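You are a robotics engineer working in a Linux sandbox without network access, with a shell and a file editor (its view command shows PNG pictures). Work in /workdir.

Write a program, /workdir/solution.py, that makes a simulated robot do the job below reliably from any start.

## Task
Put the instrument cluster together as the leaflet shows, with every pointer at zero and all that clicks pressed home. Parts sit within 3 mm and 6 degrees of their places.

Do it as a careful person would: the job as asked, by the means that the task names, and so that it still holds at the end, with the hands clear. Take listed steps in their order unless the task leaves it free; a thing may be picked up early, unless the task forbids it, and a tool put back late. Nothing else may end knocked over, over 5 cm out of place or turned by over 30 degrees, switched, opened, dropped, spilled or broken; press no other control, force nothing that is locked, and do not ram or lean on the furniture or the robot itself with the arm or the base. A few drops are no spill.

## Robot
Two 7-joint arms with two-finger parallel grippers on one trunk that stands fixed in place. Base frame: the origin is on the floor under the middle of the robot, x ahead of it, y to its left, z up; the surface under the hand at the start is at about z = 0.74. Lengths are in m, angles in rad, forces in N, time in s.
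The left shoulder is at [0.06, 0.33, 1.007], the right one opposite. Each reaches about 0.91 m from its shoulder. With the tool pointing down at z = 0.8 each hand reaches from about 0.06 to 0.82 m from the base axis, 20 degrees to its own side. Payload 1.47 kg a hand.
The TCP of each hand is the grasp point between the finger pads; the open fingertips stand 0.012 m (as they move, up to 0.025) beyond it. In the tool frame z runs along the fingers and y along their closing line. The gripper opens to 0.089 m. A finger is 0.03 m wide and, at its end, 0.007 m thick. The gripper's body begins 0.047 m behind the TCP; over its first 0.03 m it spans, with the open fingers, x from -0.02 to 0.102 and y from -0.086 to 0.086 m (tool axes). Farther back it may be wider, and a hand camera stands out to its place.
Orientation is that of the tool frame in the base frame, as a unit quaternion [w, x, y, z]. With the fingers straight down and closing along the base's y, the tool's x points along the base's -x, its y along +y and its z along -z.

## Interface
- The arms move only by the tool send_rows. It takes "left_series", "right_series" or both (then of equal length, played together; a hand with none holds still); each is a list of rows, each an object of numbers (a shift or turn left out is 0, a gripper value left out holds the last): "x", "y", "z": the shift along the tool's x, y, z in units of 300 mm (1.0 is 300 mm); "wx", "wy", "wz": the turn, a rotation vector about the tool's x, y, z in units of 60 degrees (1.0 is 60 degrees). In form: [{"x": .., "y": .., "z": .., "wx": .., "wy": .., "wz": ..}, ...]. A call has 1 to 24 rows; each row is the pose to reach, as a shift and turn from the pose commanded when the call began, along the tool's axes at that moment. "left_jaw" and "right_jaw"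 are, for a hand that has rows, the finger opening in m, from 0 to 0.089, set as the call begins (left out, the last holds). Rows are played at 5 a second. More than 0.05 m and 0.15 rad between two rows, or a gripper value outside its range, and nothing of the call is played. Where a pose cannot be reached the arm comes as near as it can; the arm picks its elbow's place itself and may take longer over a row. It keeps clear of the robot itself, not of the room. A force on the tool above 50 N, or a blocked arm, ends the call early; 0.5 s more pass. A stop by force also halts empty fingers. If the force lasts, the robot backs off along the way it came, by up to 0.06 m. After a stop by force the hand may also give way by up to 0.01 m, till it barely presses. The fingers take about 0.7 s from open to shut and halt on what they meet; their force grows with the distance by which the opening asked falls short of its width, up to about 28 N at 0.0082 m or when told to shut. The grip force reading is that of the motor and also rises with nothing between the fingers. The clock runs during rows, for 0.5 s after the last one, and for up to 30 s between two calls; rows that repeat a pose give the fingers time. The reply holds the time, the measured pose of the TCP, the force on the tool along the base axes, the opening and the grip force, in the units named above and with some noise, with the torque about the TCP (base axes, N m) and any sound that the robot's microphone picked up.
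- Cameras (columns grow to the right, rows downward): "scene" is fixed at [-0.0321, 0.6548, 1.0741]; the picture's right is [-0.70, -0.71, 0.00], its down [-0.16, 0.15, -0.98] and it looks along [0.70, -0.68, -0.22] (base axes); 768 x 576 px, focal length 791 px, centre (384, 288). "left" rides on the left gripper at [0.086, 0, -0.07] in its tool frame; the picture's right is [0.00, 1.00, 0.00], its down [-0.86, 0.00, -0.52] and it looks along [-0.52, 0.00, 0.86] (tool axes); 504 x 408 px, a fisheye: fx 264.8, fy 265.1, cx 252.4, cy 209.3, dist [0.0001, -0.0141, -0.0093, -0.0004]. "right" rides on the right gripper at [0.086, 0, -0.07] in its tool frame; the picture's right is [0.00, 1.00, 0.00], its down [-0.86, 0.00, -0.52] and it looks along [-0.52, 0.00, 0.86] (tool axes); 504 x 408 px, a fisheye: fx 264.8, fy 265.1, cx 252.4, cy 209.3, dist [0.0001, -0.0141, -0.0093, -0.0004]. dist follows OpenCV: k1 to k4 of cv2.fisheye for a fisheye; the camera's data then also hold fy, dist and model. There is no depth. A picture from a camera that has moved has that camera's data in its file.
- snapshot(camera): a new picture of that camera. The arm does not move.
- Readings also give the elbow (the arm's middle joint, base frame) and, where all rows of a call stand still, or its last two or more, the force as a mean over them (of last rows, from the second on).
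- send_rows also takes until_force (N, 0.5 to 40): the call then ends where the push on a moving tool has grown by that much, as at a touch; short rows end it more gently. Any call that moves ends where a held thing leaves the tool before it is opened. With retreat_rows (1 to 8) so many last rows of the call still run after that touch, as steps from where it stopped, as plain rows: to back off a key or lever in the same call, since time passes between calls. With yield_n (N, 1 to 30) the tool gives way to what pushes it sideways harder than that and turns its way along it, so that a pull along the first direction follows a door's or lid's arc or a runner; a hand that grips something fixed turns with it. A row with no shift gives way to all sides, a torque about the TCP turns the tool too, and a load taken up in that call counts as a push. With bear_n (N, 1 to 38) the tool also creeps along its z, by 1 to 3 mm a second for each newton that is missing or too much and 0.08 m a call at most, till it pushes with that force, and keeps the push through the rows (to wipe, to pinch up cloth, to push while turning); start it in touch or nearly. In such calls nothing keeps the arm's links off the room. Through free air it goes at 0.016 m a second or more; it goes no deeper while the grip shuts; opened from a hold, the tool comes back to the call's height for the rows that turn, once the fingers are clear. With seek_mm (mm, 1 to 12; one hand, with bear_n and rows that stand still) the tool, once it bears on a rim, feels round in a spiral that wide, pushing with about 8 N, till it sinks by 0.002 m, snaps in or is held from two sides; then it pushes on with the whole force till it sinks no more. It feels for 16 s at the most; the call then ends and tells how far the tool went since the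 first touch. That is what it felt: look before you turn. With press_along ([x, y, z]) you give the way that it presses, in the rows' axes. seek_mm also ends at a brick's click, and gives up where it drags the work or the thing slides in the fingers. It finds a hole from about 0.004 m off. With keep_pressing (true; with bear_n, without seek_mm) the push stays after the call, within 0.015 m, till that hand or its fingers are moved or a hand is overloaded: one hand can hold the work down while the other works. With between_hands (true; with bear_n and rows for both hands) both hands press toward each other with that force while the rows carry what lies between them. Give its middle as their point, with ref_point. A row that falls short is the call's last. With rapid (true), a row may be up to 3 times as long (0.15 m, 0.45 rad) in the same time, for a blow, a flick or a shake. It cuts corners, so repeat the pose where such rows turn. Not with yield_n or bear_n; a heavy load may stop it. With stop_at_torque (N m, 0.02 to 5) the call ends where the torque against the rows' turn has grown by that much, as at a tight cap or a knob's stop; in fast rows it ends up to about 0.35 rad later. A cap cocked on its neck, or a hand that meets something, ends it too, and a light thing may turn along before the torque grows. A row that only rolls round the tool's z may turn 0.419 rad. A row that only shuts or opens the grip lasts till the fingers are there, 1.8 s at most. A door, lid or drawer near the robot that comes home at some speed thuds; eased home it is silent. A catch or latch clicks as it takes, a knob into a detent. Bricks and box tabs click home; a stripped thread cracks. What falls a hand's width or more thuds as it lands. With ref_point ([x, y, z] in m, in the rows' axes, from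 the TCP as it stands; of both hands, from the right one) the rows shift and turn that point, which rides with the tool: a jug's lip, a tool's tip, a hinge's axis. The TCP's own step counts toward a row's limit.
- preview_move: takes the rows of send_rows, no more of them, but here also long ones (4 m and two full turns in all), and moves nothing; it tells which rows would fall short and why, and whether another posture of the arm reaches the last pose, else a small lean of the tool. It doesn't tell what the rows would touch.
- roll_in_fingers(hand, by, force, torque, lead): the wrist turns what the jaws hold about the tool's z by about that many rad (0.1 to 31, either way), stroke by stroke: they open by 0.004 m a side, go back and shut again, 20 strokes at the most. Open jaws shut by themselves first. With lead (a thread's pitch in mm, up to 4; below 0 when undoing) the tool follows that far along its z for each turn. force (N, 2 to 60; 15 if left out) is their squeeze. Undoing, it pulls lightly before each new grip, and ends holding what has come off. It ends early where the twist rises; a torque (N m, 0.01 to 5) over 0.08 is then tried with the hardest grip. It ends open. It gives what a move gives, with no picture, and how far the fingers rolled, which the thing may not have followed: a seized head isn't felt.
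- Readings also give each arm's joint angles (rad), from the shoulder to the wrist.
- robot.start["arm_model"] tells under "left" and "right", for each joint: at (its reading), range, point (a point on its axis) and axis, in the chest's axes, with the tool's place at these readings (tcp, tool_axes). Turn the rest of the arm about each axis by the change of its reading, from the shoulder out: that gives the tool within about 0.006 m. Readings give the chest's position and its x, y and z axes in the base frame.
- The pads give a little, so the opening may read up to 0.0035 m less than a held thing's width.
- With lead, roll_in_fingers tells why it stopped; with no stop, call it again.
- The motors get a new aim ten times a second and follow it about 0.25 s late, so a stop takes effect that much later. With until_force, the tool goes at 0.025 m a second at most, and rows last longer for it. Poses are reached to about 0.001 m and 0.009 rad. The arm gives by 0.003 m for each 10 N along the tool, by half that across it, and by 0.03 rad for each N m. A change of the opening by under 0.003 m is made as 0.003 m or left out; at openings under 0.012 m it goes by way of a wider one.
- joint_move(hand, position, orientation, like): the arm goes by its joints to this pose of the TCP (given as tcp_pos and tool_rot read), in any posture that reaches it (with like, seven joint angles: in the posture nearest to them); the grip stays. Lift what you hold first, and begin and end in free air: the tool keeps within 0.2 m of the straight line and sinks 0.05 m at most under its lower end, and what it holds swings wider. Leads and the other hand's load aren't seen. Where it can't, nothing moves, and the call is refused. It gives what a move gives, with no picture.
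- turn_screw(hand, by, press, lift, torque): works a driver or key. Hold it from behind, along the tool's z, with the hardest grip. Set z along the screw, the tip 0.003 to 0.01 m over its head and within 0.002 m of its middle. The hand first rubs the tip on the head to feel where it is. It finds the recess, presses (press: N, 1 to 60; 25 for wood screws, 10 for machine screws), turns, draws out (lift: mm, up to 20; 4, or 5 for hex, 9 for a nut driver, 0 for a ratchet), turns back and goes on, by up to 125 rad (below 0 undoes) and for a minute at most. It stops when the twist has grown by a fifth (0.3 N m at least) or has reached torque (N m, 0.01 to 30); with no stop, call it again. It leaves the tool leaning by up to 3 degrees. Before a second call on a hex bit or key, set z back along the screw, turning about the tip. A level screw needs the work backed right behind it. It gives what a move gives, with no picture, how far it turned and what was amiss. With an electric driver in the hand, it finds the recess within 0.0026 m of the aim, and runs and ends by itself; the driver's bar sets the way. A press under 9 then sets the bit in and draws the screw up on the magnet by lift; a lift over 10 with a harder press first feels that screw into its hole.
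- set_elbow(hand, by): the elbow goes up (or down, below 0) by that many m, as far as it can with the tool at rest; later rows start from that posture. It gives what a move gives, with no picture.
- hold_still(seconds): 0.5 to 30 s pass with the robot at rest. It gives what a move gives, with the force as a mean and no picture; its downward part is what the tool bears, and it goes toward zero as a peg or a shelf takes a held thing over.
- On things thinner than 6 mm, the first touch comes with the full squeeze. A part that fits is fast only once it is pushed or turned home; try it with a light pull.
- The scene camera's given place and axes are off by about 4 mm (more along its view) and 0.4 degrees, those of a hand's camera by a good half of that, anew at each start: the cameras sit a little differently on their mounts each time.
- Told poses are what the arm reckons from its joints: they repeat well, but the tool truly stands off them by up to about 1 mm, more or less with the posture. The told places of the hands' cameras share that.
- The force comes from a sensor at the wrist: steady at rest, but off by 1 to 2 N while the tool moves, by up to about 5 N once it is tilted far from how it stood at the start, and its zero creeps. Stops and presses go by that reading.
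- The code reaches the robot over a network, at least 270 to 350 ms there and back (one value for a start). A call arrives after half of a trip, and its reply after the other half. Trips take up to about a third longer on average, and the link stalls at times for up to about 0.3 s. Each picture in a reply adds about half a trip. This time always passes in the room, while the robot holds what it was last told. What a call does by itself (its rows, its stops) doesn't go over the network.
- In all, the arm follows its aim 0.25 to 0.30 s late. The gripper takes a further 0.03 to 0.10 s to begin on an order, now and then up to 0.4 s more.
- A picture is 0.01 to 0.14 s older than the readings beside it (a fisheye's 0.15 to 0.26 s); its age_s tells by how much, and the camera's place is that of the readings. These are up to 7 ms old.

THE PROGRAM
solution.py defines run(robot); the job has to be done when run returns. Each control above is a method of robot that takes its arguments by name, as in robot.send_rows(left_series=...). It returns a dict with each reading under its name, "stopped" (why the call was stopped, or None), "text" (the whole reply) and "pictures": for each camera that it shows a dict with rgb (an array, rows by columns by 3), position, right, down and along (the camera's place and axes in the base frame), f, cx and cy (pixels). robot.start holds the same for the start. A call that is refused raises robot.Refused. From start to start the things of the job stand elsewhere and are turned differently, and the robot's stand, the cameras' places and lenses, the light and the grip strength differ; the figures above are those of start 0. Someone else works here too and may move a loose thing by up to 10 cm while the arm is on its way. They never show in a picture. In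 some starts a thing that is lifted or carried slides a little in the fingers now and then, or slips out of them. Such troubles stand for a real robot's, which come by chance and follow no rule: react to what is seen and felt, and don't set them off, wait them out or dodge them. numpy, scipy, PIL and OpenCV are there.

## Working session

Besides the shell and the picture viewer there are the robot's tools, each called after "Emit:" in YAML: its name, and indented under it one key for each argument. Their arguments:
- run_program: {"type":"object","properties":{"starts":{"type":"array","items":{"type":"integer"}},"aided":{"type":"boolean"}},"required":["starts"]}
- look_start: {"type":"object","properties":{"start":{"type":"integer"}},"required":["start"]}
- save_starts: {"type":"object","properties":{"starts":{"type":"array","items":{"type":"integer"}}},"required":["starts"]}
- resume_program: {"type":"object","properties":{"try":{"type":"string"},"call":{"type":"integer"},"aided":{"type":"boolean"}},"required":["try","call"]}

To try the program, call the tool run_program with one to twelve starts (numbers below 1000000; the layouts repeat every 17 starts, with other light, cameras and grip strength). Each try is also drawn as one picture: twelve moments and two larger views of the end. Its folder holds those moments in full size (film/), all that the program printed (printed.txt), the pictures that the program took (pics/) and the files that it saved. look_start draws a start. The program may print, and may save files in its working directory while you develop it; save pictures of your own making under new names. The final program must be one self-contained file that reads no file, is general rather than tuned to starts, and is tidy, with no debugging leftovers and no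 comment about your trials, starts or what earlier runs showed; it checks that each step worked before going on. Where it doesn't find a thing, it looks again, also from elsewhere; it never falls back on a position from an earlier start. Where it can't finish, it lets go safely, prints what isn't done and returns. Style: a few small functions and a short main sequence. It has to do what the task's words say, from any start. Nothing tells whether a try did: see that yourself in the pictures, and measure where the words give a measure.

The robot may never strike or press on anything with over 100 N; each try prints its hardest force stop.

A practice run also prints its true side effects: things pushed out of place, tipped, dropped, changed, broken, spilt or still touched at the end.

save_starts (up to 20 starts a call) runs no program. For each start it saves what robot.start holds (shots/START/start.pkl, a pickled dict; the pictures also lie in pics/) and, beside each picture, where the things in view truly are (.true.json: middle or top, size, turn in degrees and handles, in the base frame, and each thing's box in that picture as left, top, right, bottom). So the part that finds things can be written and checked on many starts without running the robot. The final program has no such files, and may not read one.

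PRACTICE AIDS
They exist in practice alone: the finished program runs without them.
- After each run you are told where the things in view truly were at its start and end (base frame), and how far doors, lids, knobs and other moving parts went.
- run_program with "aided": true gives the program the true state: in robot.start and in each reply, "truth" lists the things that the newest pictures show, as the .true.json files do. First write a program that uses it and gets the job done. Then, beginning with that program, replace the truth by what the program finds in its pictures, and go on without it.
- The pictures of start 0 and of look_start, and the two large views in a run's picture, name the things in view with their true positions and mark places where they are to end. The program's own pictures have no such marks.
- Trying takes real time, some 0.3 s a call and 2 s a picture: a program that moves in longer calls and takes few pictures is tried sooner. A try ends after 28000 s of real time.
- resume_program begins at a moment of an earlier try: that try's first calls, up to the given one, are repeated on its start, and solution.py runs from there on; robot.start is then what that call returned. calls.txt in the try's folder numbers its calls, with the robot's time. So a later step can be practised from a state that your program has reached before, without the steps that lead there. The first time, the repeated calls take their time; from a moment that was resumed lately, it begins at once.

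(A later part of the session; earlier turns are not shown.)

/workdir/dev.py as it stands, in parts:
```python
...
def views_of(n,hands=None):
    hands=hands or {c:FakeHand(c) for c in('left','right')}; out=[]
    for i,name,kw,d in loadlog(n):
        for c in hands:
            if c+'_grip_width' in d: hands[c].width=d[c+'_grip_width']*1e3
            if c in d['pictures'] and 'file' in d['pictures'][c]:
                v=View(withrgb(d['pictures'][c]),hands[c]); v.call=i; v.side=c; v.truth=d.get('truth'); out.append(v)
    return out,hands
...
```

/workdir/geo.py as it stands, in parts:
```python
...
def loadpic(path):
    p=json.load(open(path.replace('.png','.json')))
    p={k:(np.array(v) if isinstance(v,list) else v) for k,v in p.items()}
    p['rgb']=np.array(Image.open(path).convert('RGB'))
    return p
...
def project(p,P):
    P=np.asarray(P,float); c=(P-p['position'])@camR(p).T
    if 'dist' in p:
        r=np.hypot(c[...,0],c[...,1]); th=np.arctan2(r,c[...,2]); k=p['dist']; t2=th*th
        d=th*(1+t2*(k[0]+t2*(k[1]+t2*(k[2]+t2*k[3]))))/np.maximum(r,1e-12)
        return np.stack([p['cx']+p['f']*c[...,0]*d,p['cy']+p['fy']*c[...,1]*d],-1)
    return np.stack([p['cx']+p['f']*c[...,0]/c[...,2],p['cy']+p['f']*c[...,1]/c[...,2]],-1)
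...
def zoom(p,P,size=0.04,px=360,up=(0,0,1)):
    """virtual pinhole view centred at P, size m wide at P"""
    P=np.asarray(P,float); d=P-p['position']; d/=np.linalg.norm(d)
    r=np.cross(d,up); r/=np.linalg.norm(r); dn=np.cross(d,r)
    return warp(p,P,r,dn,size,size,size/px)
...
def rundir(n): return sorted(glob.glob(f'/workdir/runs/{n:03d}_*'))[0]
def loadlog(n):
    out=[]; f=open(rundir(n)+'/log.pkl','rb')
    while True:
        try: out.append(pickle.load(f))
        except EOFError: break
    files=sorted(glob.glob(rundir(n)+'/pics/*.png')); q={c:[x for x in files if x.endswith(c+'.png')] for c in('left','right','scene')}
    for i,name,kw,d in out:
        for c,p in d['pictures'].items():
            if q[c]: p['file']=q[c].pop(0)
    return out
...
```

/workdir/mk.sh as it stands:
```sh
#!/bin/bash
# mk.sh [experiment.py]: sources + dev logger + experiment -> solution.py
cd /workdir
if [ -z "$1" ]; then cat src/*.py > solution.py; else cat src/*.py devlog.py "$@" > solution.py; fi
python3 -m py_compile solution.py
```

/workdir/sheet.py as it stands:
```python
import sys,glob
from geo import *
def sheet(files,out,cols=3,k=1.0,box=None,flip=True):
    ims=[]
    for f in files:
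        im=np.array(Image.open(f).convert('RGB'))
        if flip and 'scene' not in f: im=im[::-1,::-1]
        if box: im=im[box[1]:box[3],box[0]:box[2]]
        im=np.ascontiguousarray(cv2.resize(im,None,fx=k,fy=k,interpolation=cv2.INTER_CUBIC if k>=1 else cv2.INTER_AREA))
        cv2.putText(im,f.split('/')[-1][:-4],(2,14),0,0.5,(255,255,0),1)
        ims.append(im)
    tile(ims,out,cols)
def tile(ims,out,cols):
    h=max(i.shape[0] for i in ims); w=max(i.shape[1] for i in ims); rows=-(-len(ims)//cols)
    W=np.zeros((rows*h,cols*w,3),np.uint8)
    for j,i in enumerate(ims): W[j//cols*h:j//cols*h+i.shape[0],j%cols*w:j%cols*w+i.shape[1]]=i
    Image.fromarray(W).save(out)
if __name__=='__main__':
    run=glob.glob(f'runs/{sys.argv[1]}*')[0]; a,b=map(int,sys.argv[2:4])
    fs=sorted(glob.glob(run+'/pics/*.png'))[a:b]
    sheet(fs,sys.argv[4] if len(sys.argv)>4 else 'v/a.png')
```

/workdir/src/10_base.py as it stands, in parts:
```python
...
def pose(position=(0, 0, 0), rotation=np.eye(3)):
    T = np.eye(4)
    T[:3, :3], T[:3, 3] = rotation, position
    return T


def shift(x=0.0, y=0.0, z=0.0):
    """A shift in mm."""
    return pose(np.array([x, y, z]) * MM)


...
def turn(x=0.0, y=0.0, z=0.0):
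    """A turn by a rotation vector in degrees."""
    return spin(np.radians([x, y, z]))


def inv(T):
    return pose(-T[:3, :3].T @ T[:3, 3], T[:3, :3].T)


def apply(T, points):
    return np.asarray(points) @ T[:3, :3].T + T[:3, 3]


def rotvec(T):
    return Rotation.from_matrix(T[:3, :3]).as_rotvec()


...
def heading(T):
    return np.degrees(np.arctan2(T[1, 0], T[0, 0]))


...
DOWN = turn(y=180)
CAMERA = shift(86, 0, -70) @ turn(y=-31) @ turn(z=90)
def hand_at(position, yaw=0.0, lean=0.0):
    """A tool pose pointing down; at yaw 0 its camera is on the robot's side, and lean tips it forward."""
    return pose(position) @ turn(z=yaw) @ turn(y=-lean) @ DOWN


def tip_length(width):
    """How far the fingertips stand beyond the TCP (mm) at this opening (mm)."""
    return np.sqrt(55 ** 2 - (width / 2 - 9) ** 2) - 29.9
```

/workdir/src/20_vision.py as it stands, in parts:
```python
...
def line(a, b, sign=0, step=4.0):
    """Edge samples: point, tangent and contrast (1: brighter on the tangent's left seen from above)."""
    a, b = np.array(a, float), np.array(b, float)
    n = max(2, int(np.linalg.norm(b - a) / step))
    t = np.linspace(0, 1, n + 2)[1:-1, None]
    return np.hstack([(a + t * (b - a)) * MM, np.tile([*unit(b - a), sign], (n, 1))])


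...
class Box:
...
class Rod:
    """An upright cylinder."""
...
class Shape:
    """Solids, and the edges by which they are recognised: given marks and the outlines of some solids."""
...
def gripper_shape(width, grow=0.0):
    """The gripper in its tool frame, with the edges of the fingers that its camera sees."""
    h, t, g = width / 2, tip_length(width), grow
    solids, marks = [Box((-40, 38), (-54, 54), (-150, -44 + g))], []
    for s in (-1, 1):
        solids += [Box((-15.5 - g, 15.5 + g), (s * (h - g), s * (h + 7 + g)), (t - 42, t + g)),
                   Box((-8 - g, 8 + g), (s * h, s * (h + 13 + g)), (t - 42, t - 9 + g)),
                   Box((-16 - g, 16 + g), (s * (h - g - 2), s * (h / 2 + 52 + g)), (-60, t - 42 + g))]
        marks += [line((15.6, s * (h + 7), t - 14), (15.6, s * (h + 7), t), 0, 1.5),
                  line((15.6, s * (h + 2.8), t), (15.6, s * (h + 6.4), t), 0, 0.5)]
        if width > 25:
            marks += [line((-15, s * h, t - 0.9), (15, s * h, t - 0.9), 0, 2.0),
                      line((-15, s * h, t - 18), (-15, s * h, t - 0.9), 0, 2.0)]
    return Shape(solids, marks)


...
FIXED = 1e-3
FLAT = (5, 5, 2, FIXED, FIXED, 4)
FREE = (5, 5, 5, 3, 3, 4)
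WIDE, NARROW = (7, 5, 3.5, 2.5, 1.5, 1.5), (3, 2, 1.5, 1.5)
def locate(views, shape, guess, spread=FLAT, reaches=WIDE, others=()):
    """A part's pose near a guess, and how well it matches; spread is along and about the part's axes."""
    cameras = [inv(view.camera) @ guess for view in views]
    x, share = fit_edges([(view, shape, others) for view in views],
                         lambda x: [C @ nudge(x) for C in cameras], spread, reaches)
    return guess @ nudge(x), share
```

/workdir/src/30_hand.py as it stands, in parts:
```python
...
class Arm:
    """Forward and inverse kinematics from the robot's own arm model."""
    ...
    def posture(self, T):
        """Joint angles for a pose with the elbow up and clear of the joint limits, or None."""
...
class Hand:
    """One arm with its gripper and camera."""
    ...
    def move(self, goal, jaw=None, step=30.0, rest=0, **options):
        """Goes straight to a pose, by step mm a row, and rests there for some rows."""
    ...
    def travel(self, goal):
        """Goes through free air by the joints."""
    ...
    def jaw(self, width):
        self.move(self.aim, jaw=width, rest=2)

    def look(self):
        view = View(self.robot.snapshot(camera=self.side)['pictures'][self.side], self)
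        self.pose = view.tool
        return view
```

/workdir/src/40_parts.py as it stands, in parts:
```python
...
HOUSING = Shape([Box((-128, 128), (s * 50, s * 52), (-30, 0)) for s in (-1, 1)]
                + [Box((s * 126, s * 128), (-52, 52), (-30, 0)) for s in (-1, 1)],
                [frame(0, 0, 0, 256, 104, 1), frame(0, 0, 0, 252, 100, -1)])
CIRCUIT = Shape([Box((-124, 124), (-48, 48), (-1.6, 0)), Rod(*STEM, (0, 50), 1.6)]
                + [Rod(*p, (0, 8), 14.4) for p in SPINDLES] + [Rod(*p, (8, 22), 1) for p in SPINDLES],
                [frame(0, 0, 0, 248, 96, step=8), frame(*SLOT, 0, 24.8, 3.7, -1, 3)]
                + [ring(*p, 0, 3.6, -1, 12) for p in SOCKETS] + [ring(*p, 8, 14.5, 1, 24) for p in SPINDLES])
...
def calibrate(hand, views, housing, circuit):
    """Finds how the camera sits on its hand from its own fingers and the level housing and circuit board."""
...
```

```bash
cd /workdir && python3 - <<'E'
import re
s=open('src/10_base.py').read().replace("** 2) - 29.9","** 2) - 29.0"); open('src/10_base.py','w').write(s)
s=open('src/20_vision.py').read()
a=s.index("        marks += [line((15.6, s * (h + 7), t - 14)"); b=s.index("    return Shape(solids, marks)")
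s=s[:a]+"""        marks += [line((15.6, s * (h + 7.3), t - 15), (15.6, s * (h + 7.3), t - 4), 0, 1.0),
                  line((-15, s * (h + 0.3), t - 19), (-15, s * (h + 0.3), t - 3), 0, 1.5),
                  line((-14, s * (h + 0.3), t - 1.7), (14, s * (h + 0.3), t - 1.7), 0, 2.0)]
"""+s[b:]
open('src/20_vision.py','w').write(s)
E
cat > t1.py <<'E'
from dev import *
V,H=views_of(6)
for side in('right','left'):
    R=[v for v in V if v.side==side]
    for idx in ([1],[0,1],[0,1,3],[0,1,4,6],range(9)):
        H[side].mount=CAMERA
        x,s=calibrate(H[side],[R[i] for i in idx],at(.503,-.08,.778),at(.653,-.08,.7616)); 
        print(side,list(idx),x,round(s,2),apply(inv(H[side].mount),(0,0,.025))*1e3)
E
python3 t1.py
cat > devlog.py <<'E'


import pickle as _pk, glob as _glob, os as _os
from PIL import Image as _Image
np.set_printoptions(suppress=True,precision=3,linewidth=200)
def show(T): return np.r_[T[:3,3]*1e3,heading(T),np.degrees(np.arccos(np.clip(T[2,2],-1,1)))].round(2)
def off(A,B):
    D=inv(A)@B; return np.r_[D[:3,3]*1e3,np.degrees(rotvec(D))].round(2)
def at(x,y,z,yaw=-90): return pose((x,y,z))@turn(z=yaw)
class Logged:
    """development only: records every call and reply; replays an earlier log up to a call"""
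    def __init__(s,robot,replay=None):
        s._r=robot; s.Refused=robot.Refused; s.n=0; s.f=open('log.pkl','wb'); s.old=[]; _os.makedirs('lp',exist_ok=True)
        if replay:
            s.dir=sorted(_glob.glob('/workdir/runs/%03d_*'%replay[0]))[0]; f=open(s.dir+'/log.pkl','rb')
            s.old=[_pk.load(f) for k in range(replay[1]+1)]
            s.start=s._old('start',{})
        else:
            s.start=robot.start; s._put('start',{},robot.start)
    def _old(s,name,kw):
        n,was,kw0,d=s.old[s.n]
        assert was==name,(n,was,name)
        _pk.dump((n,was,kw0,d),s.f); s.f.flush()
        if 'refused' in d: raise s.Refused(d['refused'])
        d=dict(d); d['pictures']={c:dict(p,rgb=np.array(_Image.open(_glob.glob('/workdir/runs/*/lp/'+p['key'])[0]).convert('RGB'))) for c,p in d['pictures'].items()}
        return d
    def _put(s,name,kw,r):
        d={k:v for k,v in r.items() if k!='pictures'}; d['pictures']={}
        for c,p in (r.get('pictures') or {}).items():
            key='%03d_%s_%s.png'%(s.n,c,_os.urandom(3).hex()); cv2.imwrite('lp/'+key,p['rgb'][...,::-1],[cv2.IMWRITE_PNG_COMPRESSION,1])
            d['pictures'][c]=dict({a:b for a,b in p.items() if a!='rgb'},key=key)
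        _pk.dump((s.n,name,kw,d),s.f); s.f.flush()
    def __getattr__(s,name):
        fn=getattr(s._r,name)
        def call(**kw):
            s.n+=1
            if s.n<len(s.old): return s._old(name,kw)
            try: r=fn(**kw)
            except s.Refused as e:
                s._put(name,kw,{'refused':str(e)}); raise
            s._put(name,kw,r); return r
        return call
def told(h):
    import re
    t=[l for l in h.text.split('\n') if not re.match(r'(left_|right_|time_s|chest)',l)]
    print('  ',h.robot.n,h.side,show(h.pose)[:3],'F',h.force,'w',round(h.width,1),' | '.join(t)[:400])
E
python3 - <<'E'
import pickle
f=open('/workdir/runs/006_start0/log.pkl','rb')
for k in range(31):
    n,name,kw,d=pickle.load(f)
print(name,d.keys()); print(d['text'])
E
```

```text
right [1] [ 0.926 -0.316 -0.693 -0.299  0.006 -0.11  -0.488 -0.165  1.269 -0.061 -0.087 -0.428  0.866 -0.053] 0.97 [ -0.986  24.441 126.546]
right [0, 1] [ 0.724 -1.016 -0.441 -0.678  0.093 -0.12  -0.66   0.794  0.726 -0.036 -0.249  0.418  1.612 -0.026] 0.87 [ -0.982  24.307 126.46 ]
right [0, 1, 3] [ 0.588 -0.792 -0.53  -0.547  0.169 -0.077 -0.794  0.294  1.068  0.036 -0.405 -0.34   1.939 -0.133] 0.91 [ -0.995  24.372 126.491]
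right [0, 1, 4, 6] [ 0.987 -0.166 -0.777 -0.208  0.001 -0.038 -0.639 -0.589  1.492 -0.145 -0.002 -1.022  1.158 -0.17 ] 0.85 [ -1.004  24.494 126.59 ]
right [0, 1, 2, 3, 4, 5, 6, 7, 8] [ 0.82  -0.129 -0.758 -0.183  0.058 -0.109 -0.478 -0.646  1.514 -0.057 -0.254 -1.028  1.131 -0.064] 0.88 [ -0.995  24.511 126.56 ]
left [1] [ 0.747  1.721 -6.194 -0.042  0.2    0.236 -0.096  0.213  0.724  0.163 -0.248 -0.155  0.168  0.135] 0.98 [ -1.113  22.975 131.932]
left [0, 1] [ 0.869  1.834 -6.236  0.023  0.141  0.215  0.096  0.033  0.84   0.154 -0.081 -0.334  0.012  0.131] 0.9 [ -1.108  23.01  131.949]
left [0, 1, 3] [ 0.88   1.709 -6.174 -0.037  0.152  0.263 -0.025  0.134  0.572  0.103 -0.127 -0.211  0.141  0.089] 0.92 [ -1.123  22.999 131.91 ]
left [0, 1, 4, 6] [ 0.977  1.676 -6.165 -0.077  0.104  0.252  0.17   0.351  0.775  0.079  0.017 -0.098  0.402  0.102] 0.93 [ -1.114  22.939 131.919]
left [0, 1, 2, 3, 4, 5, 6, 7, 8] [ 0.863  1.681 -6.157 -0.069  0.149  0.224  0.146  0.272  0.706  0.123 -0.052 -0.138  0.487  0.148] 0.94 [ -1.117  22.952 131.907]
hold_still dict_keys(['stopped', 'text', 'time_s', 'left_tcp_pos', 'left_tool_rot', 'left_ft_force', 'left_mean force', 'left_ft_torque', 'left_grip_width', 'left_finger_force', 'left_joint angles', 'left_elbow', 'right_tcp_pos', 'right_tool_rot', 'right_ft_force', 'right_mean force', 'right_ft_torque', 'right_grip_width', 'right_finger_force', 'right_joint angles', 'right_elbow', 'chest position', 'chest axes', 'truth', 'pictures'])
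time_s: 53.5
left_tcp_pos: [0.3998, 0.3997, 1.0]
left_tool_rot: [0.001, 0.001, 1.0, 0.0]
left_ft_force: [-0.1, -0.2, 0.2]
left_mean force: [0.02, -0.24, 0.2]
left_ft_torque: [0.03, -0.01, 0.0]
left_grip_width: 0.0889
left_finger_force: 0.2
left_joint angles: [-0.572, -0.464, 0.314, 2.367, 0.148, 1.222, 2.8]
left_elbow: [-0.0041, 0.2689, 1.2911]
right_tcp_pos: [0.4517, -0.0795, 0.7911]
right_tool_rot: [0.0, -0.001, 1.0, 0.001]
right_ft_force: [0.1, 0.2, 0.2]
right_mean force: [0.09, 0.09, 0.29]
right_ft_torque: [-0.05, 0.02, 0.0]
right_grip_width: 0.0889
right_finger_force: 0.0
right_joint angles: [0.534, 0.274, 0.033, 2.26, -0.014, 0.607, -2.564]
right_elbow: [0.171, -0.2619, 1.2751]
chest position: [0.0001, 0.0002, 1.007]
chest axes: [[1.0, 0.0, 0.0], [0.0, 1.0, 0.0], [0.0, 0.0, 1.0]]
```

```bash
cd /workdir && sed -i 's/t - 1.7), (14, s \* (h + 0.3), t - 1.7)/t - 0.9), (14, s * (h + 0.3), t - 0.9)/' src/20_vision.py && python3 t1.py; python3 - <<'E'
import re
s=open('/workdir/geo.py').read()
s=s.replace("""            if q[c]: p['file']=q[c].pop(0)""","""            if 'key' in p: p['file']=glob.glob('/workdir/runs/*/lp/'+p['key'])[0]
            elif q[c]: p['file']=q[c].pop(0)""")
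open('/workdir/geo.py','w').write(s)
E
```

```text
right [1] [ 0.957 -0.72  -0.007 -0.296 -0.005 -0.097 -0.505 -0.172  0.473 -0.077 -0.065 -0.426  0.041 -0.069] 0.97 [ -0.988  24.857 125.862]
right [0, 1] [ 0.726 -1.425  0.244 -0.677  0.093 -0.116 -0.672  0.794 -0.072 -0.04  -0.248  0.409  0.818 -0.032] 0.87 [ -0.981  24.726 125.779]
right [0, 1, 3] [ 0.614 -1.253  0.145 -0.581  0.163 -0.06  -0.762  0.458  0.412 -0.004 -0.36  -0.36   1.426 -0.154] 0.9 [ -0.999  24.765 125.835]
right [0, 1, 4, 6] [ 1.012 -0.588 -0.093 -0.21  -0.008 -0.027 -0.654 -0.59   0.688 -0.158  0.018 -1.024  0.363 -0.184] 0.85 [ -1.006  24.915 125.909]
right [0, 1, 2, 3, 4, 5, 6, 7, 8] [ 0.82  -0.539 -0.097 -0.187  0.058 -0.109 -0.468 -0.613  0.837 -0.05  -0.254 -1.054  0.412 -0.062] 0.9 [ -0.995  24.915 125.902]
left [1] [ 0.708  1.322 -5.502 -0.041  0.215  0.224 -0.092  0.224 -0.075  0.182 -0.287 -0.142 -0.635  0.148] 0.98 [ -1.109  23.375 131.239]
left [0, 1] [ 0.868  1.44  -5.548  0.025  0.141  0.214  0.095  0.04   0.045  0.155 -0.082 -0.321 -0.794  0.132] 0.9 [ -1.105  23.409 131.259]
left [0, 1, 3] [ 0.885  1.316 -5.52  -0.038  0.146  0.246  0.038  0.22  -0.126  0.106 -0.099 -0.238 -0.502  0.095] 0.93 [ -1.118  23.389 131.258]
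left [0, 1, 4, 6] [ 0.974  1.276 -5.478 -0.074  0.105  0.25   0.172  0.351 -0.022  0.082  0.012 -0.098 -0.4    0.105] 0.93 [ -1.112  23.346 131.23 ]
left [0, 1, 2, 3, 4, 5, 6, 7, 8] [ 0.857  1.288 -5.492 -0.065  0.152  0.22   0.161  0.297 -0.013  0.126 -0.058 -0.139 -0.278  0.151] 0.95 [ -1.115  23.356 131.24 ]
```

```bash
cd /workdir
cat > e2.py <<'E'
def setup(robot):
    L,R=Hand(robot,'left'),Hand(robot,'right')
    H0,C0=at(.503,-.08,.778),at(.653,-.08,.7616)
    for h,o,s in ((L,R,1),(R,L,-1)):
        o.travel(hand_at((0.40,-s*0.42,1.0)))
        V=[]
        for p,yaw in (((.56,-.06,.90),s*120),((.58,-.08,.90),0)):
            h.travel(hand_at(p,yaw)); robot.hold_still(seconds=0.5); V.append(h.look())
        print(calibrate(h,V,H0,C0))
        h.housing,_=locate(V,HOUSING,H0); h.circuit,_=locate(V,CIRCUIT,C0); print(show(h.housing),show(h.circuit))
    return L,R
def tool(part,x,y,z,w,yaw=0):
    "tool pose with the fingertips at this point of a part frame; yaw 0 = camera to the front"
    return part@shift(x,y,z+tip_length(w))@turn(z=90+yaw)@DOWN
def press(h,force,rows=6):
    h.move(h.aim@shift(z=25),step=3,until_force=2); told(h); a=h.aim
    h.move(h.aim,rest=rows,bear_n=force); told(h)
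    h.aim=a; 
def pcb(robot,R):
    C=R.circuit
    R.move(tool(C,48,6,45,45),jaw=45,rest=2); v=R.look(); C,s=locate([v],CIRCUIT,C,FLAT,NARROW); print('pcb',show(C),s)
    R.move(tool(C,48,6,1.2,29),step=10,rest=1); told(R)
    R.jaw(0); R.move(R.aim,rest=3); told(R); v=R.look()
    G=inv(v.tool)@C
    R.move(shift(z=70)@R.aim,step=10,rest=2); told(R); v=R.look()
    C,s=locate([v],CIRCUIT,v.tool@G,FREE,NARROW); print('in hand',off(v.tool@G,C),s); G=inv(v.tool)@C
    R.move(R.housing@shift(z=22)@inv(G),rest=2); v=R.look()
    C,s=locate([v],CIRCUIT,v.tool@G,FREE,NARROW); print('in hand',off(v.tool@G,C),s); G=inv(v.tool)@C
    H,s=locate([v],HOUSING,R.housing,FLAT,NARROW,[(CIRCUIT,C)]); print('housing',off(R.housing,H),s)
    R.move(H@shift(z=3)@inv(G),step=10,rest=1); told(R)
    R.move(H@shift(z=-30)@inv(G),step=3,until_force=2); told(R); v=R.look(); print('pcb at',off(H,v.tool@G))
    for f in (5,10,20):
        R.move(R.aim,rest=6,bear_n=f); told(R); v=R.look(); print('pcb at',off(H,v.tool@G))
    R.jaw(42); R.move(shift(z=60)@R.aim,rest=2); v=R.look()
    H,s=locate([v],HOUSING,H,FLAT,NARROW); C,s=locate([v],CIRCUIT,H@shift(z=-17),FREE); print('seated',off(H,C),s)
    return H,C
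def run(robot):
    robot=Logged(robot)
    L,R=setup(robot); print('setup done',robot.n)
    H,C=pcb(robot,R)
E
./mk.sh e2.py
```

```text
(no output)
```

Emit:
run_program:
  starts: [0]
  aided: true

```text
start 0: the program ran to its end; ended at 73 s after 36 calls; force stops 0; side effects: none; picture: runs/007_start0/film.png
truly, at the start (base frame, m): cluster circuit board middle [0.653, -0.08, 0.786], turned -90.0 degrees; dial plate middle [0.653, 0.205, 0.763], turned -90.0 degrees; blue dial lamp middle [0.532, 0.091, 0.754], turned -98.0 degrees; blue dial lamp middle [0.734, 0.271, 0.746], turned -10.0 degrees; mileage display middle [0.534, 0.339, 0.756], turned 18.0 degrees; long orange pointer middle [0.494, 0.129, 0.759], turned -90.0 degrees; long orange pointer middle [0.494, 0.237, 0.759], turned -90.0 degrees; short orange pointer middle [0.5, 0.177, 0.759], turned -90.0 degrees; short orange pointer middle [0.5, 0.285, 0.759], turned -90.0 degrees; black cluster hood middle [0.487, -0.408, 0.759], turned -96.0 degrees; clear cluster lens middle [0.634, -0.424, 0.763], turned -96.0 degrees; red trip button middle [0.42, -0.009, 0.754], turned -32.0 degrees; cluster housing middle [0.503, -0.08, 0.763], turned -90.0 degrees; wide blue kit board middle [0.565, 0.058, 0.75], turned -90.0 degrees; small blue kit board middle [0.554, -0.415, 0.753], turned -96.0 degrees
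truly, at the end (base frame, m): cluster circuit board middle [0.504, -0.079, 0.782], turned -90.0 degrees; dial plate middle [0.653, 0.205, 0.763], turned -90.0 degrees; blue dial lamp middle [0.532, 0.091, 0.754], turned -98.0 degrees; blue dial lamp middle [0.728, 0.155, 0.746], turned -29.0 degrees; blue dial lamp middle [0.73, 0.202, 0.746], turned -60.0 degrees; blue dial lamp middle [0.734, 0.271, 0.746], turned -10.0 degrees; mileage display middle [0.534, 0.339, 0.756], turned 18.0 degrees; long orange pointer middle [0.494, 0.129, 0.759], turned -90.0 degrees; long orange pointer middle [0.494, 0.237, 0.759], turned -90.0 degrees; short orange pointer middle [0.5, 0.177, 0.759], turned -90.0 degrees; short orange pointer middle [0.5, 0.285, 0.759], turned -90.0 degrees; black cluster hood middle [0.487, -0.408, 0.759], turned -96.0 degrees; clear cluster lens middle [0.634, -0.424, 0.763], turned -96.0 degrees; red trip button middle [0.42, -0.009, 0.754], turned -32.0 degrees; cluster housing middle [0.504, -0.08, 0.763], turned -90.0 degrees; wide blue kit board middle [0.565, 0.058, 0.75], turned -90.0 degrees
(array([ 1.063,  1.278, -5.546, -0.047,  0.074,  0.249,  0.102,  0.261, -0.054,  0.018, -0.073, -0.099, -0.271,  0.076]), np.float64(0.9798761609907121))
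[503.27 -80.1  777.95 -89.98   0.  ] [652.9  -79.92 761.32 -89.93   0.  ]
(array([ 0.616, -0.362, -0.153, -0.111,  0.132, -0.158, -0.433, -0.601,  0.846,  0.053, -0.252, -0.859,  0.208,  0.024]), np.float64(0.956752655538695))
[502.4  -79.56 778.85 -89.95   0.  ] [652.14 -79.75 761.81 -89.98   0.  ]
setup done 14
pcb [652.51 -79.5  762.24 -90.07   0.  ] 0.9830508474576272
   17 right [ 658.7 -127.4  789.1] F [ 0.3  0.  -0.3] w 45.2 right joints allow a turn about the tool's z of: [6.283, -0.698]
   19 right [ 658.7 -127.5  789.4] F [0.5 0.6 0. ] w 28.9 right joints allow a turn about the tool's z of: [6.283, -0.698]
   21 right [ 658.2 -127.7  858.6] F [-0.2 -0.2 -1.1] w 28.9 right joints allow a turn about the tool's z of: [6.283, -0.349]
in hand [0.04 0.04 0.09 0.01 0.09 0.15] 0.8571428571428571
in hand [ 0.01  0.02 -0.02  0.03  0.03  0.03] 0.9259259259259259
housing [ 0.1   0.09 -0.44  0.    0.   -0.07] 0.7099236641221374
   25 right [ 507.8 -127.6  808.7] F [-0.2 -0.2 -0.8] w 28.9 right joints allow a turn about the tool's z of: [6.283, -0.349]
   26 right [ 508.2 -127.7  785.2] F [-0.2  0.2  0.8] w 28.9 right joints allow a turn about the tool's z of: [6.283, -1.047] | stopped in row 11 (right hand): the force on the tool changed by as much as was asked; the commanded pose now lies on the row's line, as far along as the tool got
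pcb at [ -0.08   0.06 -20.41   0.08   0.04   0.12]
   28 right [ 509.  -127.5  785.1] F [-0.2  0.3  3.8] w 28.9 right joints allow a turn about the tool's z of: [6.283, -1.047]
pcb at [ -0.     0.75 -20.57   0.11   0.03   0.07]
   30 right [ 509.3 -127.1  785.1] F [-1.7 -1.5  9.3] w 28.9 right joints allow a turn about the tool's z of: [6.283, -1.047]
pcb at [ -0.55   1.11 -20.63   0.25   0.07   0.06]
   32 right [ 509.7 -126.6  785. ] F [-5.3 -2.5 18.9] w 28.9 right joints allow a turn about the tool's z of: [6.283, -1.047]
pcb at [ -1.04   1.64 -20.62   0.36   0.14   0.11]
seated [ -0.73   0.73 -20.52   0.13   0.07   0.05] 0.9401709401709402
```

```bash
cd /workdir && cat > lp.py <<'E'
"""lp.py RUN call,call,... [k] [x0 y0 x1 y1]: sheet of logged pictures (turned 180)"""
import sys,glob
from sheet import sheet
from geo import rundir
r=rundir(int(sys.argv[1])); fs=sorted(glob.glob(r+'/lp/*.png'))
if '-' in sys.argv[2]:
    a,b=map(int,sys.argv[2].split('-')); fs=[f for f in fs if a<=int(f.split('/')[-1].split('_')[0])<=b]
else: fs=[f for c in sys.argv[2].split(',') for f in fs if int(f.split('/')[-1].split('_')[0])==int(c)]
k=float(sys.argv[3]) if len(sys.argv)>3 else 1; box=list(map(int,sys.argv[4:8])) or None
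w=(box[2]-box[0] if box else 504)*k
sheet(fs,'v/a.png',cols=max(1,min(len(fs),int(1560//w))),k=k,box=box); print([f.split('/')[-1][:9] for f in fs])
E
python3 lp.py 7 16,22,24,27,33,36
```

```text
['016_right', '022_right', '024_right', '027_right', '033_right', '036_right']
```

View /workdir/v/a.png

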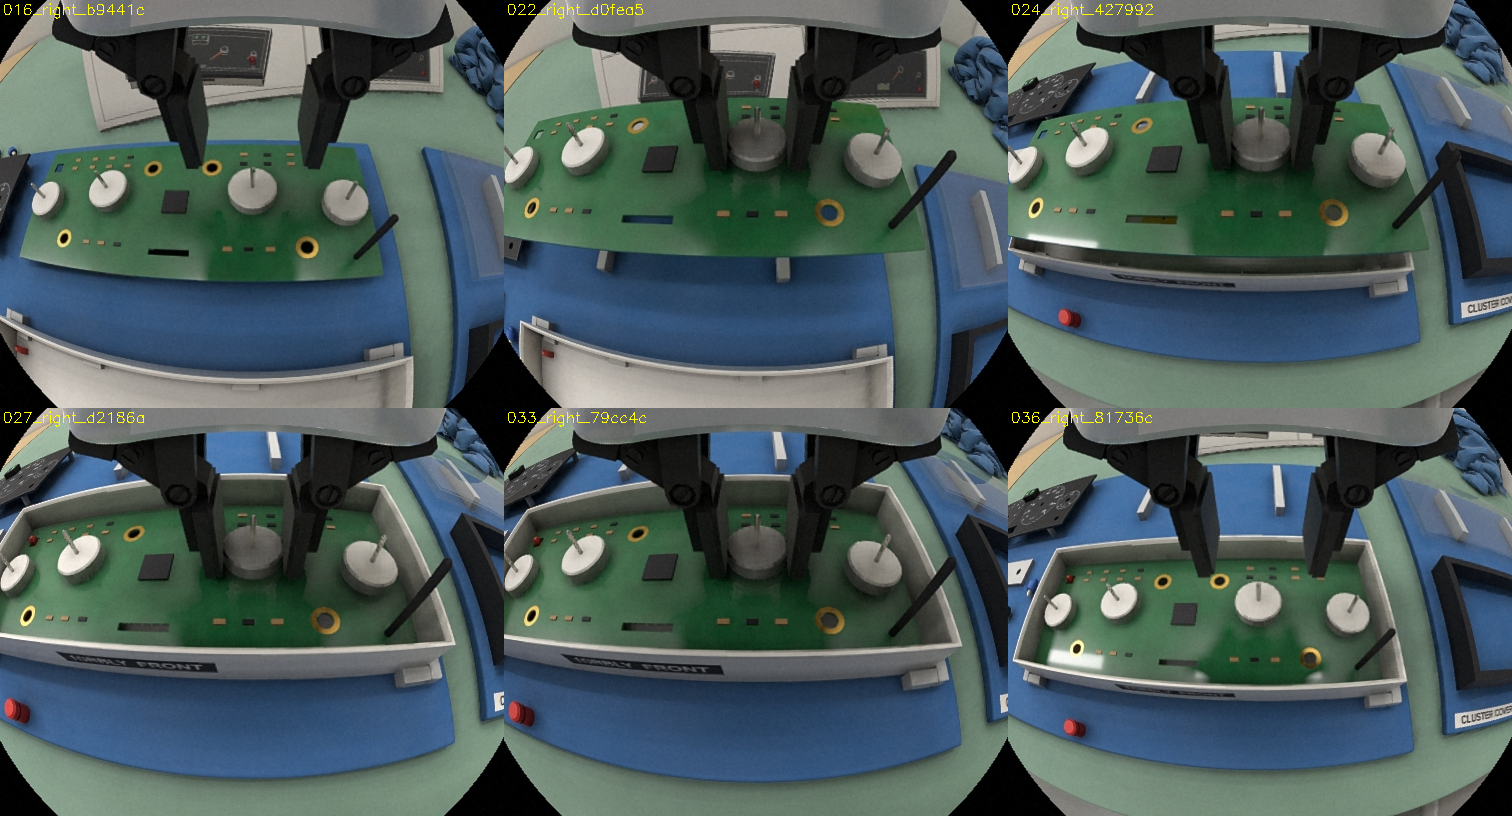

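```bash
cd /workdir && cat > t2.py <<'E'
from geo import *
from sheet import tile
import glob
ims=[]
for P in ((0.734,0.271,0.746),(0.532,0.091,0.754),(0.534,0.339,0.756),(0.503,0.12,0.759),(0.42,-0.009,0.754)):
    c=[]
    for f in glob.glob('runs/00[23]*/pics/*left.png'):
        p=loadpic(f); uv=project(p,P); d=np.linalg.norm(p['position']-P)
        if 20<uv[0]<480 and 20<uv[1]<260: c.append((d,f,p))
    c.sort(key=lambda x:x[0])
    for d,f,p in c[:5]: ims.append(zoom(p,P,0.05,300))
    while len(ims)%5: ims.append(np.zeros((300,300,3),np.uint8))
tile(ims,'v/a.png',5)
E
python3 t2.py
```

```text
(no output)
```

View /workdir/v/a.png

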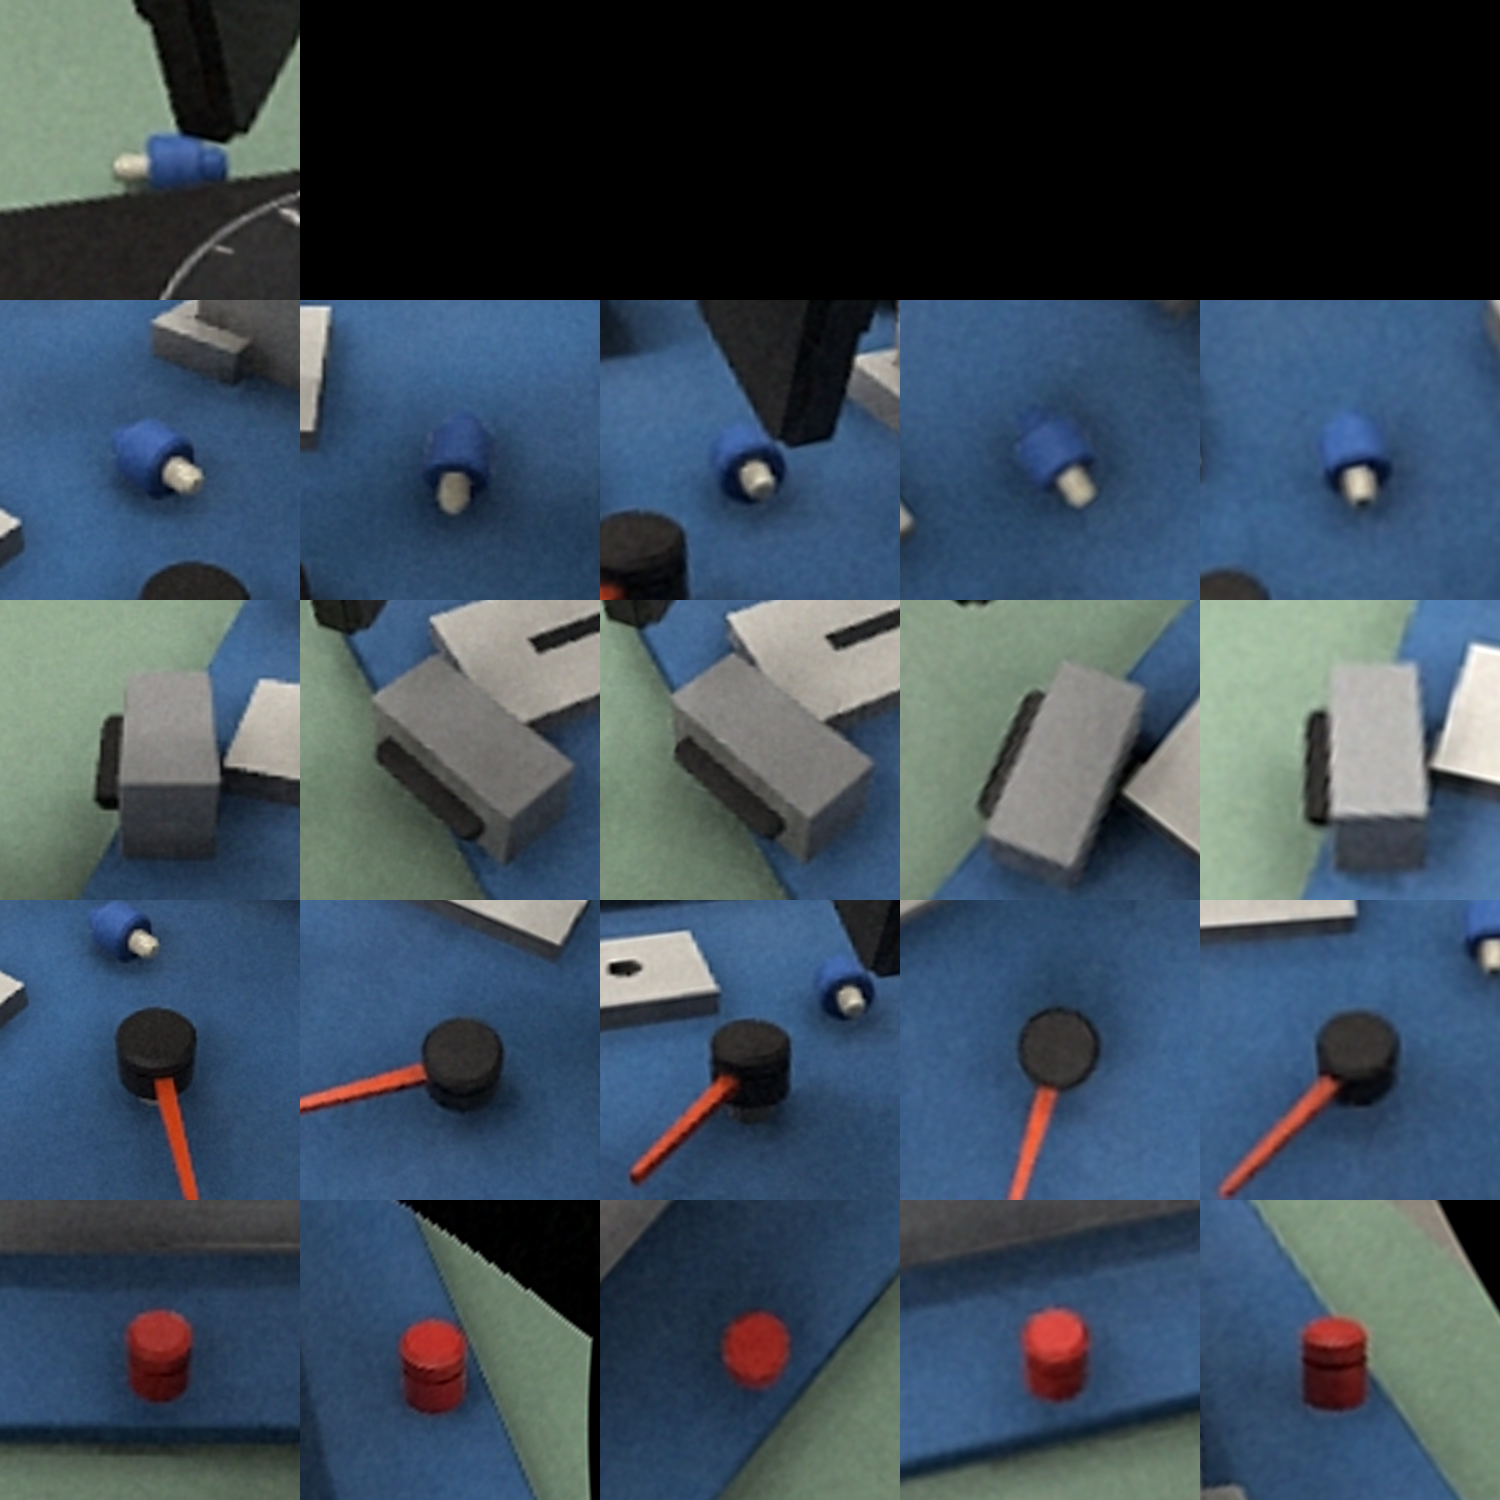

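```bash
cd /workdir && cat >> src/40_parts.py <<'E'
LAMP = Shape([], outlined=[Rod(0, 0, (-4.5, 0), 3.25), Rod(0, 0, (0, 9), 6), Rod(0, 0, (9, 14), 2.5)])
DISPLAY = Shape([], outlined=[Box((-17, 17), (-8, 8), (0, 15)), Box((-12, 12), (-1.5, 1.5), (-4.5, 0))])
E
cat > t3.py <<'E'
from dev import *
import pickle,time
st=pickle.load(open('shots/0/start.pkl','rb'))
A=Arm(st,'left'); B=Arm(st,'right')
for p in ((.40,.10,.92),(.45,0.05,.92),(.50,.12,.92),(.5,.2,.92),(.42,0,.92)):
  for yaw in (-90,-60,-30,-120):
    for up in (1,-1):
        T=hand_at(p,yaw,90)@turn(z=180 if up>0 else 0)
        print(p,yaw,'x',T[:3,0].round(1),A.posture(T))
E
python3 t3.py
```

```text
(0.4, 0.1, 0.92) -90 x [0. 0. 1.] [-0.053  0.221  0.     2.546  1.521  1.59  -2.768]
(0.4, 0.1, 0.92) -90 x [ 0. -0. -1.] [-0.052  0.221 -0.001  2.546  1.521  1.59   0.373]
(0.4, 0.1, 0.92) -60 x [0. 0. 1.] [-0.496  0.801  0.509  2.79  -1.064 -1.415 -0.495]
(0.4, 0.1, 0.92) -60 x [ 0. -0. -1.] [ 0.128 -0.057 -0.005  2.923  2.198  1.406  0.222]
(0.4, 0.1, 0.92) -30 x [0. 0. 1.] [ 2.084  1.718 -1.079  2.977  0.498 -1.437  1.64 ]
(0.4, 0.1, 0.92) -30 x [ 0. -0. -1.] None
(0.4, 0.1, 0.92) -120 x [ 0. -0.  1.] [-0.004  0.503  0.001  2.088  1.11   1.837 -2.653]
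(0.4, 0.1, 0.92) -120 x [-0. -0. -1.] [-0.001  0.503 -0.002  2.087  1.111  1.838  0.488]
(0.45, 0.05, 0.92) -90 x [0. 0. 1.] [ 0.092  0.332  0.001  2.375  1.655  1.532 -2.708]
(0.45, 0.05, 0.92) -90 x [ 0. -0. -1.] [ 0.093  0.332 -0.     2.375  1.655  1.532  0.433]
(0.45, 0.05, 0.92) -60 x [0. 0. 1.] [-0.238  0.787  0.466  2.585 -0.89  -1.417 -0.334]
(0.45, 0.05, 0.92) -60 x [ 0. -0. -1.] [0.289 0.094 0.001 2.722 2.357 1.336 0.228]
(0.45, 0.05, 0.92) -30 x [0. 0. 1.] [ 1.869  1.395 -1.105  2.739  0.42  -1.425  1.226]
(0.45, 0.05, 0.92) -30 x [ 0. -0. -1.] None
(0.45, 0.05, 0.92) -120 x [ 0. -0.  1.] [ 0.094  0.626  0.002  1.883  1.217  1.818 -2.554]
(0.45, 0.05, 0.92) -120 x [-0. -0. -1.] [0.094 0.626 0.001 1.883 1.217 1.819 0.588]
(0.5, 0.12, 0.92) -90 x [0. 0. 1.] [-0.091  0.441  0.001  2.199  1.491  1.614 -2.641]
(0.5, 0.12, 0.92) -90 x [ 0. -0. -1.] [-0.09   0.441 -0.     2.199  1.491  1.615  0.5  ]
(0.5, 0.12, 0.92) -60 x [0. 0. 1.] [-0.289  0.768  0.265  2.411 -1.135 -1.413 -0.095]
(0.5, 0.12, 0.92) -60 x [ 0. -0. -1.] [0.026 0.179 0.001 2.604 2.092 1.386 0.309]
(0.5, 0.12, 0.92) -30 x [0. 0. 1.] [-0.797  1.459  1.142  2.716 -0.392 -1.426 -1.293]
(0.5, 0.12, 0.92) -30 x [ 0. -0. -1.] None
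(0.5, 0.12, 0.92) -120 x [ 0. -0.  1.] [-0.051  0.754  0.002  1.659  1.121  1.94  -2.498]
(0.5, 0.12, 0.92) -120 x [-0. -0. -1.] [-0.048  0.754 -0.002  1.659  1.122  1.942  0.643]
(0.5, 0.2, 0.92) -90 x [0. 0. 1.] [-0.283  0.474  0.001  2.141  1.325  1.71  -2.633]
(0.5, 0.2, 0.92) -90 x [ 0. -0. -1.] [-0.28   0.474 -0.001  2.141  1.326  1.711  0.509]
(0.5, 0.2, 0.92) -60 x [0. 0. 1.] [-0.235  0.196 -0.     2.583  1.841  1.47  -2.793]
(0.5, 0.2, 0.92) -60 x [ 0. -0. -1.] [-0.236  0.196  0.     2.583  1.841  1.47   0.349]
(0.5, 0.2, 0.92) -30 x [0. 0. 1.] [-1.358 -0.158  1.477  2.875  2.732  1.374 -2.886]
(0.5, 0.2, 0.92) -30 x [ 0. -0. -1.] [ 0.069 -0.014  0.001  2.862  2.67   1.308  0.132]
(0.5, 0.2, 0.92) -120 x [ 0. -0.  1.] [-0.199  0.784  0.002  1.599  1.001  2.042 -2.524]
(0.5, 0.2, 0.92) -120 x [-0. -0. -1.] [-0.196  0.784 -0.003  1.599  1.003  2.044  0.617]
(0.42, 0, 0.92) -90 x [0. 0. 1.] [ 0.246  0.287  0.001  2.445  1.798  1.473 -2.743]
(0.42, 0, 0.92) -90 x [ 0. -0. -1.] [0.247 0.287 0.    2.445 1.798 1.473 0.399]
(0.42, 0, 0.92) -60 x [0. 0. 1.] [ 1.614  0.158 -1.086  2.756  2.621  1.368 -2.866]
(0.42, 0, 0.92) -60 x [ 0. -0. -1.] [0.498 0.076 0.001 2.743 2.57  1.297 0.172]
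(0.42, 0, 0.92) -30 x [0. 0. 1.] [-0.436  0.214  1.303  2.783 -2.804  1.354  2.848]
(0.42, 0, 0.92) -30 x [ 0. -0. -1.] [ 0.922  0.056 -0.002  2.768 -2.726  1.279 -0.126]
(0.42, 0, 0.92) -120 x [ 0. -0.  1.] [ 0.21   0.572  0.002  1.978  1.308  1.743 -2.572]
(0.42, 0, 0.92) -120 x [-0. -0. -1.] [ 0.213  0.572 -0.002  1.978  1.309  1.744  0.569]
```

```bash
cd /workdir && cat > e3.py <<'E'
def lying(x,y,z,direction):
    "part frame lying with its z along this direction and its y up"
    return pose((x,y,z))@turn(z=direction+90)@turn(x=90)
def side_grip(z,w,drop):
    "tool in the part frame: comes along -y, camera towards +z; finger's side edge at z, tip drop mm beyond the axis"
    return shift(0,tip_length(w)-drop,z-15.5)@pose(rotation=np.array([[0,-1,0],[0,0,-1],[1,0,0]]))
def lamp(robot,L,R,P,direction,socket):
    T=lying(*P,direction)@shift(z=-5); G=side_grip(-0.7,6.5,5.2)
    L.travel(shift(z=130)@T@G); L.move(shift(z=25)@T@G,jaw=24,rest=3); v=L.look()
    c=[locate([v],LAMP,lying(*P,d)@shift(z=-5),(2,.3,2,FIXED,10,FIXED)) for d in (direction,direction+180)]; print([(show(a),b) for a,b in c])
    T=c[0][0]
    L.move(T@G,step=8,jaw=16,rest=1); told(L); L.look(); L.jaw(0); told(L); v=L.look(); T0=T
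    L.move(shift(z=140)@L.aim,rest=2); told(L); v=L.look()
    T,s=locate([v],LAMP,v.tool@inv(G),(1,1,1,5,5,FIXED),NARROW); print('in left',off(v.tool@inv(G),T),s); G=inv(T)@v.tool
    X=pose((.45,.03,.93))@turn(z=0)
    L.travel(X@G); print(L.pose.round(2))
    def top(T,z,w,yaw): return T@shift(z=z+tip_length(w))@turn(z=yaw)@DOWN
    R.travel(top(X,70,12,90)); R.move(top(X,25,12,90),jaw=30,rest=3); v=R.look()
    T,s=locate([v],LAMP,X,(2,2,2,3,3,FIXED)); print('seen by right',off(X,T),s)
    R.move(top(T,1.0,12,90),step=8,jaw=22,rest=2); told(R); R.look(); L.look()
    R.jaw(0); told(R); told(L)
    L.jaw(16); told(L); R.move(shift(z=25)@R.aim,rest=2); L.move(L.aim@shift(z=-100)); v=R.look()
    G=top(np.eye(4),1,12,90); T,s=locate([v],LAMP,v.tool@inv(G),(1,1,1,3,3,FIXED),NARROW); print('in right',off(v.tool@inv(G),T),s); G=inv(T)@v.tool
    L.travel(hand_at((.45,.35,.98)))
    yaw=socket[2]; socket=socket[:2]
    R.travel(R.circuit@shift(*socket,110)@turn(z=yaw)@G)
    R.move(R.circuit@shift(*socket,30)@turn(z=yaw)@G,rest=3); v=R.look()
    C,s=locate([v],CIRCUIT,R.circuit,(2,2,1,FIXED,FIXED,1),NARROW,[(HOUSING,R.housing)]); print('pcb',off(R.circuit,C),s)
    S=C@shift(*socket)@turn(z=yaw)
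    R.move(S@shift(z=7)@G,step=10,rest=3); v=R.look(); print('above',off(S,v.tool@inv(G)))
    R.move(S@shift(z=-2)@G,step=2,until_force=2); told(R); v=R.look(); print('touch',off(S,v.tool@inv(G)))
    for f in (4,8,12,16,22):
        R.move(R.aim@shift(z=8),step=1,until_force=f-R.force[2] if f-R.force[2]>1 else 1); told(R); v=R.look(); print('push',f,off(S,v.tool@inv(G)))
    R.jaw(17); R.move(shift(z=40)@R.aim,rest=2); v=R.look()
    C,s=locate([v],CIRCUIT,C,(2,2,1,FIXED,FIXED,1),NARROW,[(HOUSING,R.housing)]); S=C@shift(*socket)
    T,s=locate([v],LAMP,S,(.5,.5,3,3,3,FIXED),WIDE); print('lamp',off(S,T),s)
def run(robot):
    robot=Logged(robot,(7,36))
    L,R=setup(robot)
    R.housing,R.circuit=pcb(robot,R); R.move(shift(z=100)@R.aim)
    lamp(robot,L,R,(.734,.271,.746),-100,(-21,27,90+38+90))
E
./mk.sh e2.py e3.py; python3 - <<'E'
from dev import *
exec(open('/workdir/e3.py').read())
T=lying(.734,.271,.746,-100); print(T.round(2)); print((T@side_grip(-.7,6.5,5.2)).round(3)); print(side_grip(-.7,6.5,5.2).round(3))
from geo import *
for f in glob.glob('runs/00[23]*/pics/*left.png'):
    p=loadpic(f); P=(0.734,0.271,0.746); uv=project(p,P); d=np.linalg.norm(p['position']-P)
    if 20<uv[0]<480 and 20<uv[1]<260: print(f,p['position'])
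E
```

```text
[[ 0.98  0.   -0.17  0.73]
 [-0.17  0.   -0.98  0.27]
 [ 0.    1.    0.    0.75]
 [ 0.    0.    0.    1.  ]]
[[-0.174 -0.985 -0.     0.737]
 [-0.985  0.174 -0.     0.287]
 [ 0.     0.    -1.     0.766]
 [ 0.     0.     0.     1.   ]]
[[ 0.    -1.     0.     0.   ]
 [ 0.     0.    -1.     0.02 ]
 [ 1.     0.     0.    -0.016]
 [ 0.     0.     0.     1.   ]]
runs/003_start0/pics/072_left.png [0.59  0.303 0.849]
```

```bash
cd /workdir && sed -i 's/lamp(robot,L,R,(.734,.271,.746),-100,/lamp(robot,L,R,(.532,.091,.754),172,/' e3.py && ./mk.sh e2.py e3.py; tail -3 runs/007*/calls.txt; head -3 runs/007*/calls.txt
```

```text
34 70.0 s send_rows
35 71.8 s send_rows
36 72.2 s snapshot
1 7.0 s joint_move
2 10.7 s joint_move
3 12.0 s hold_still
```

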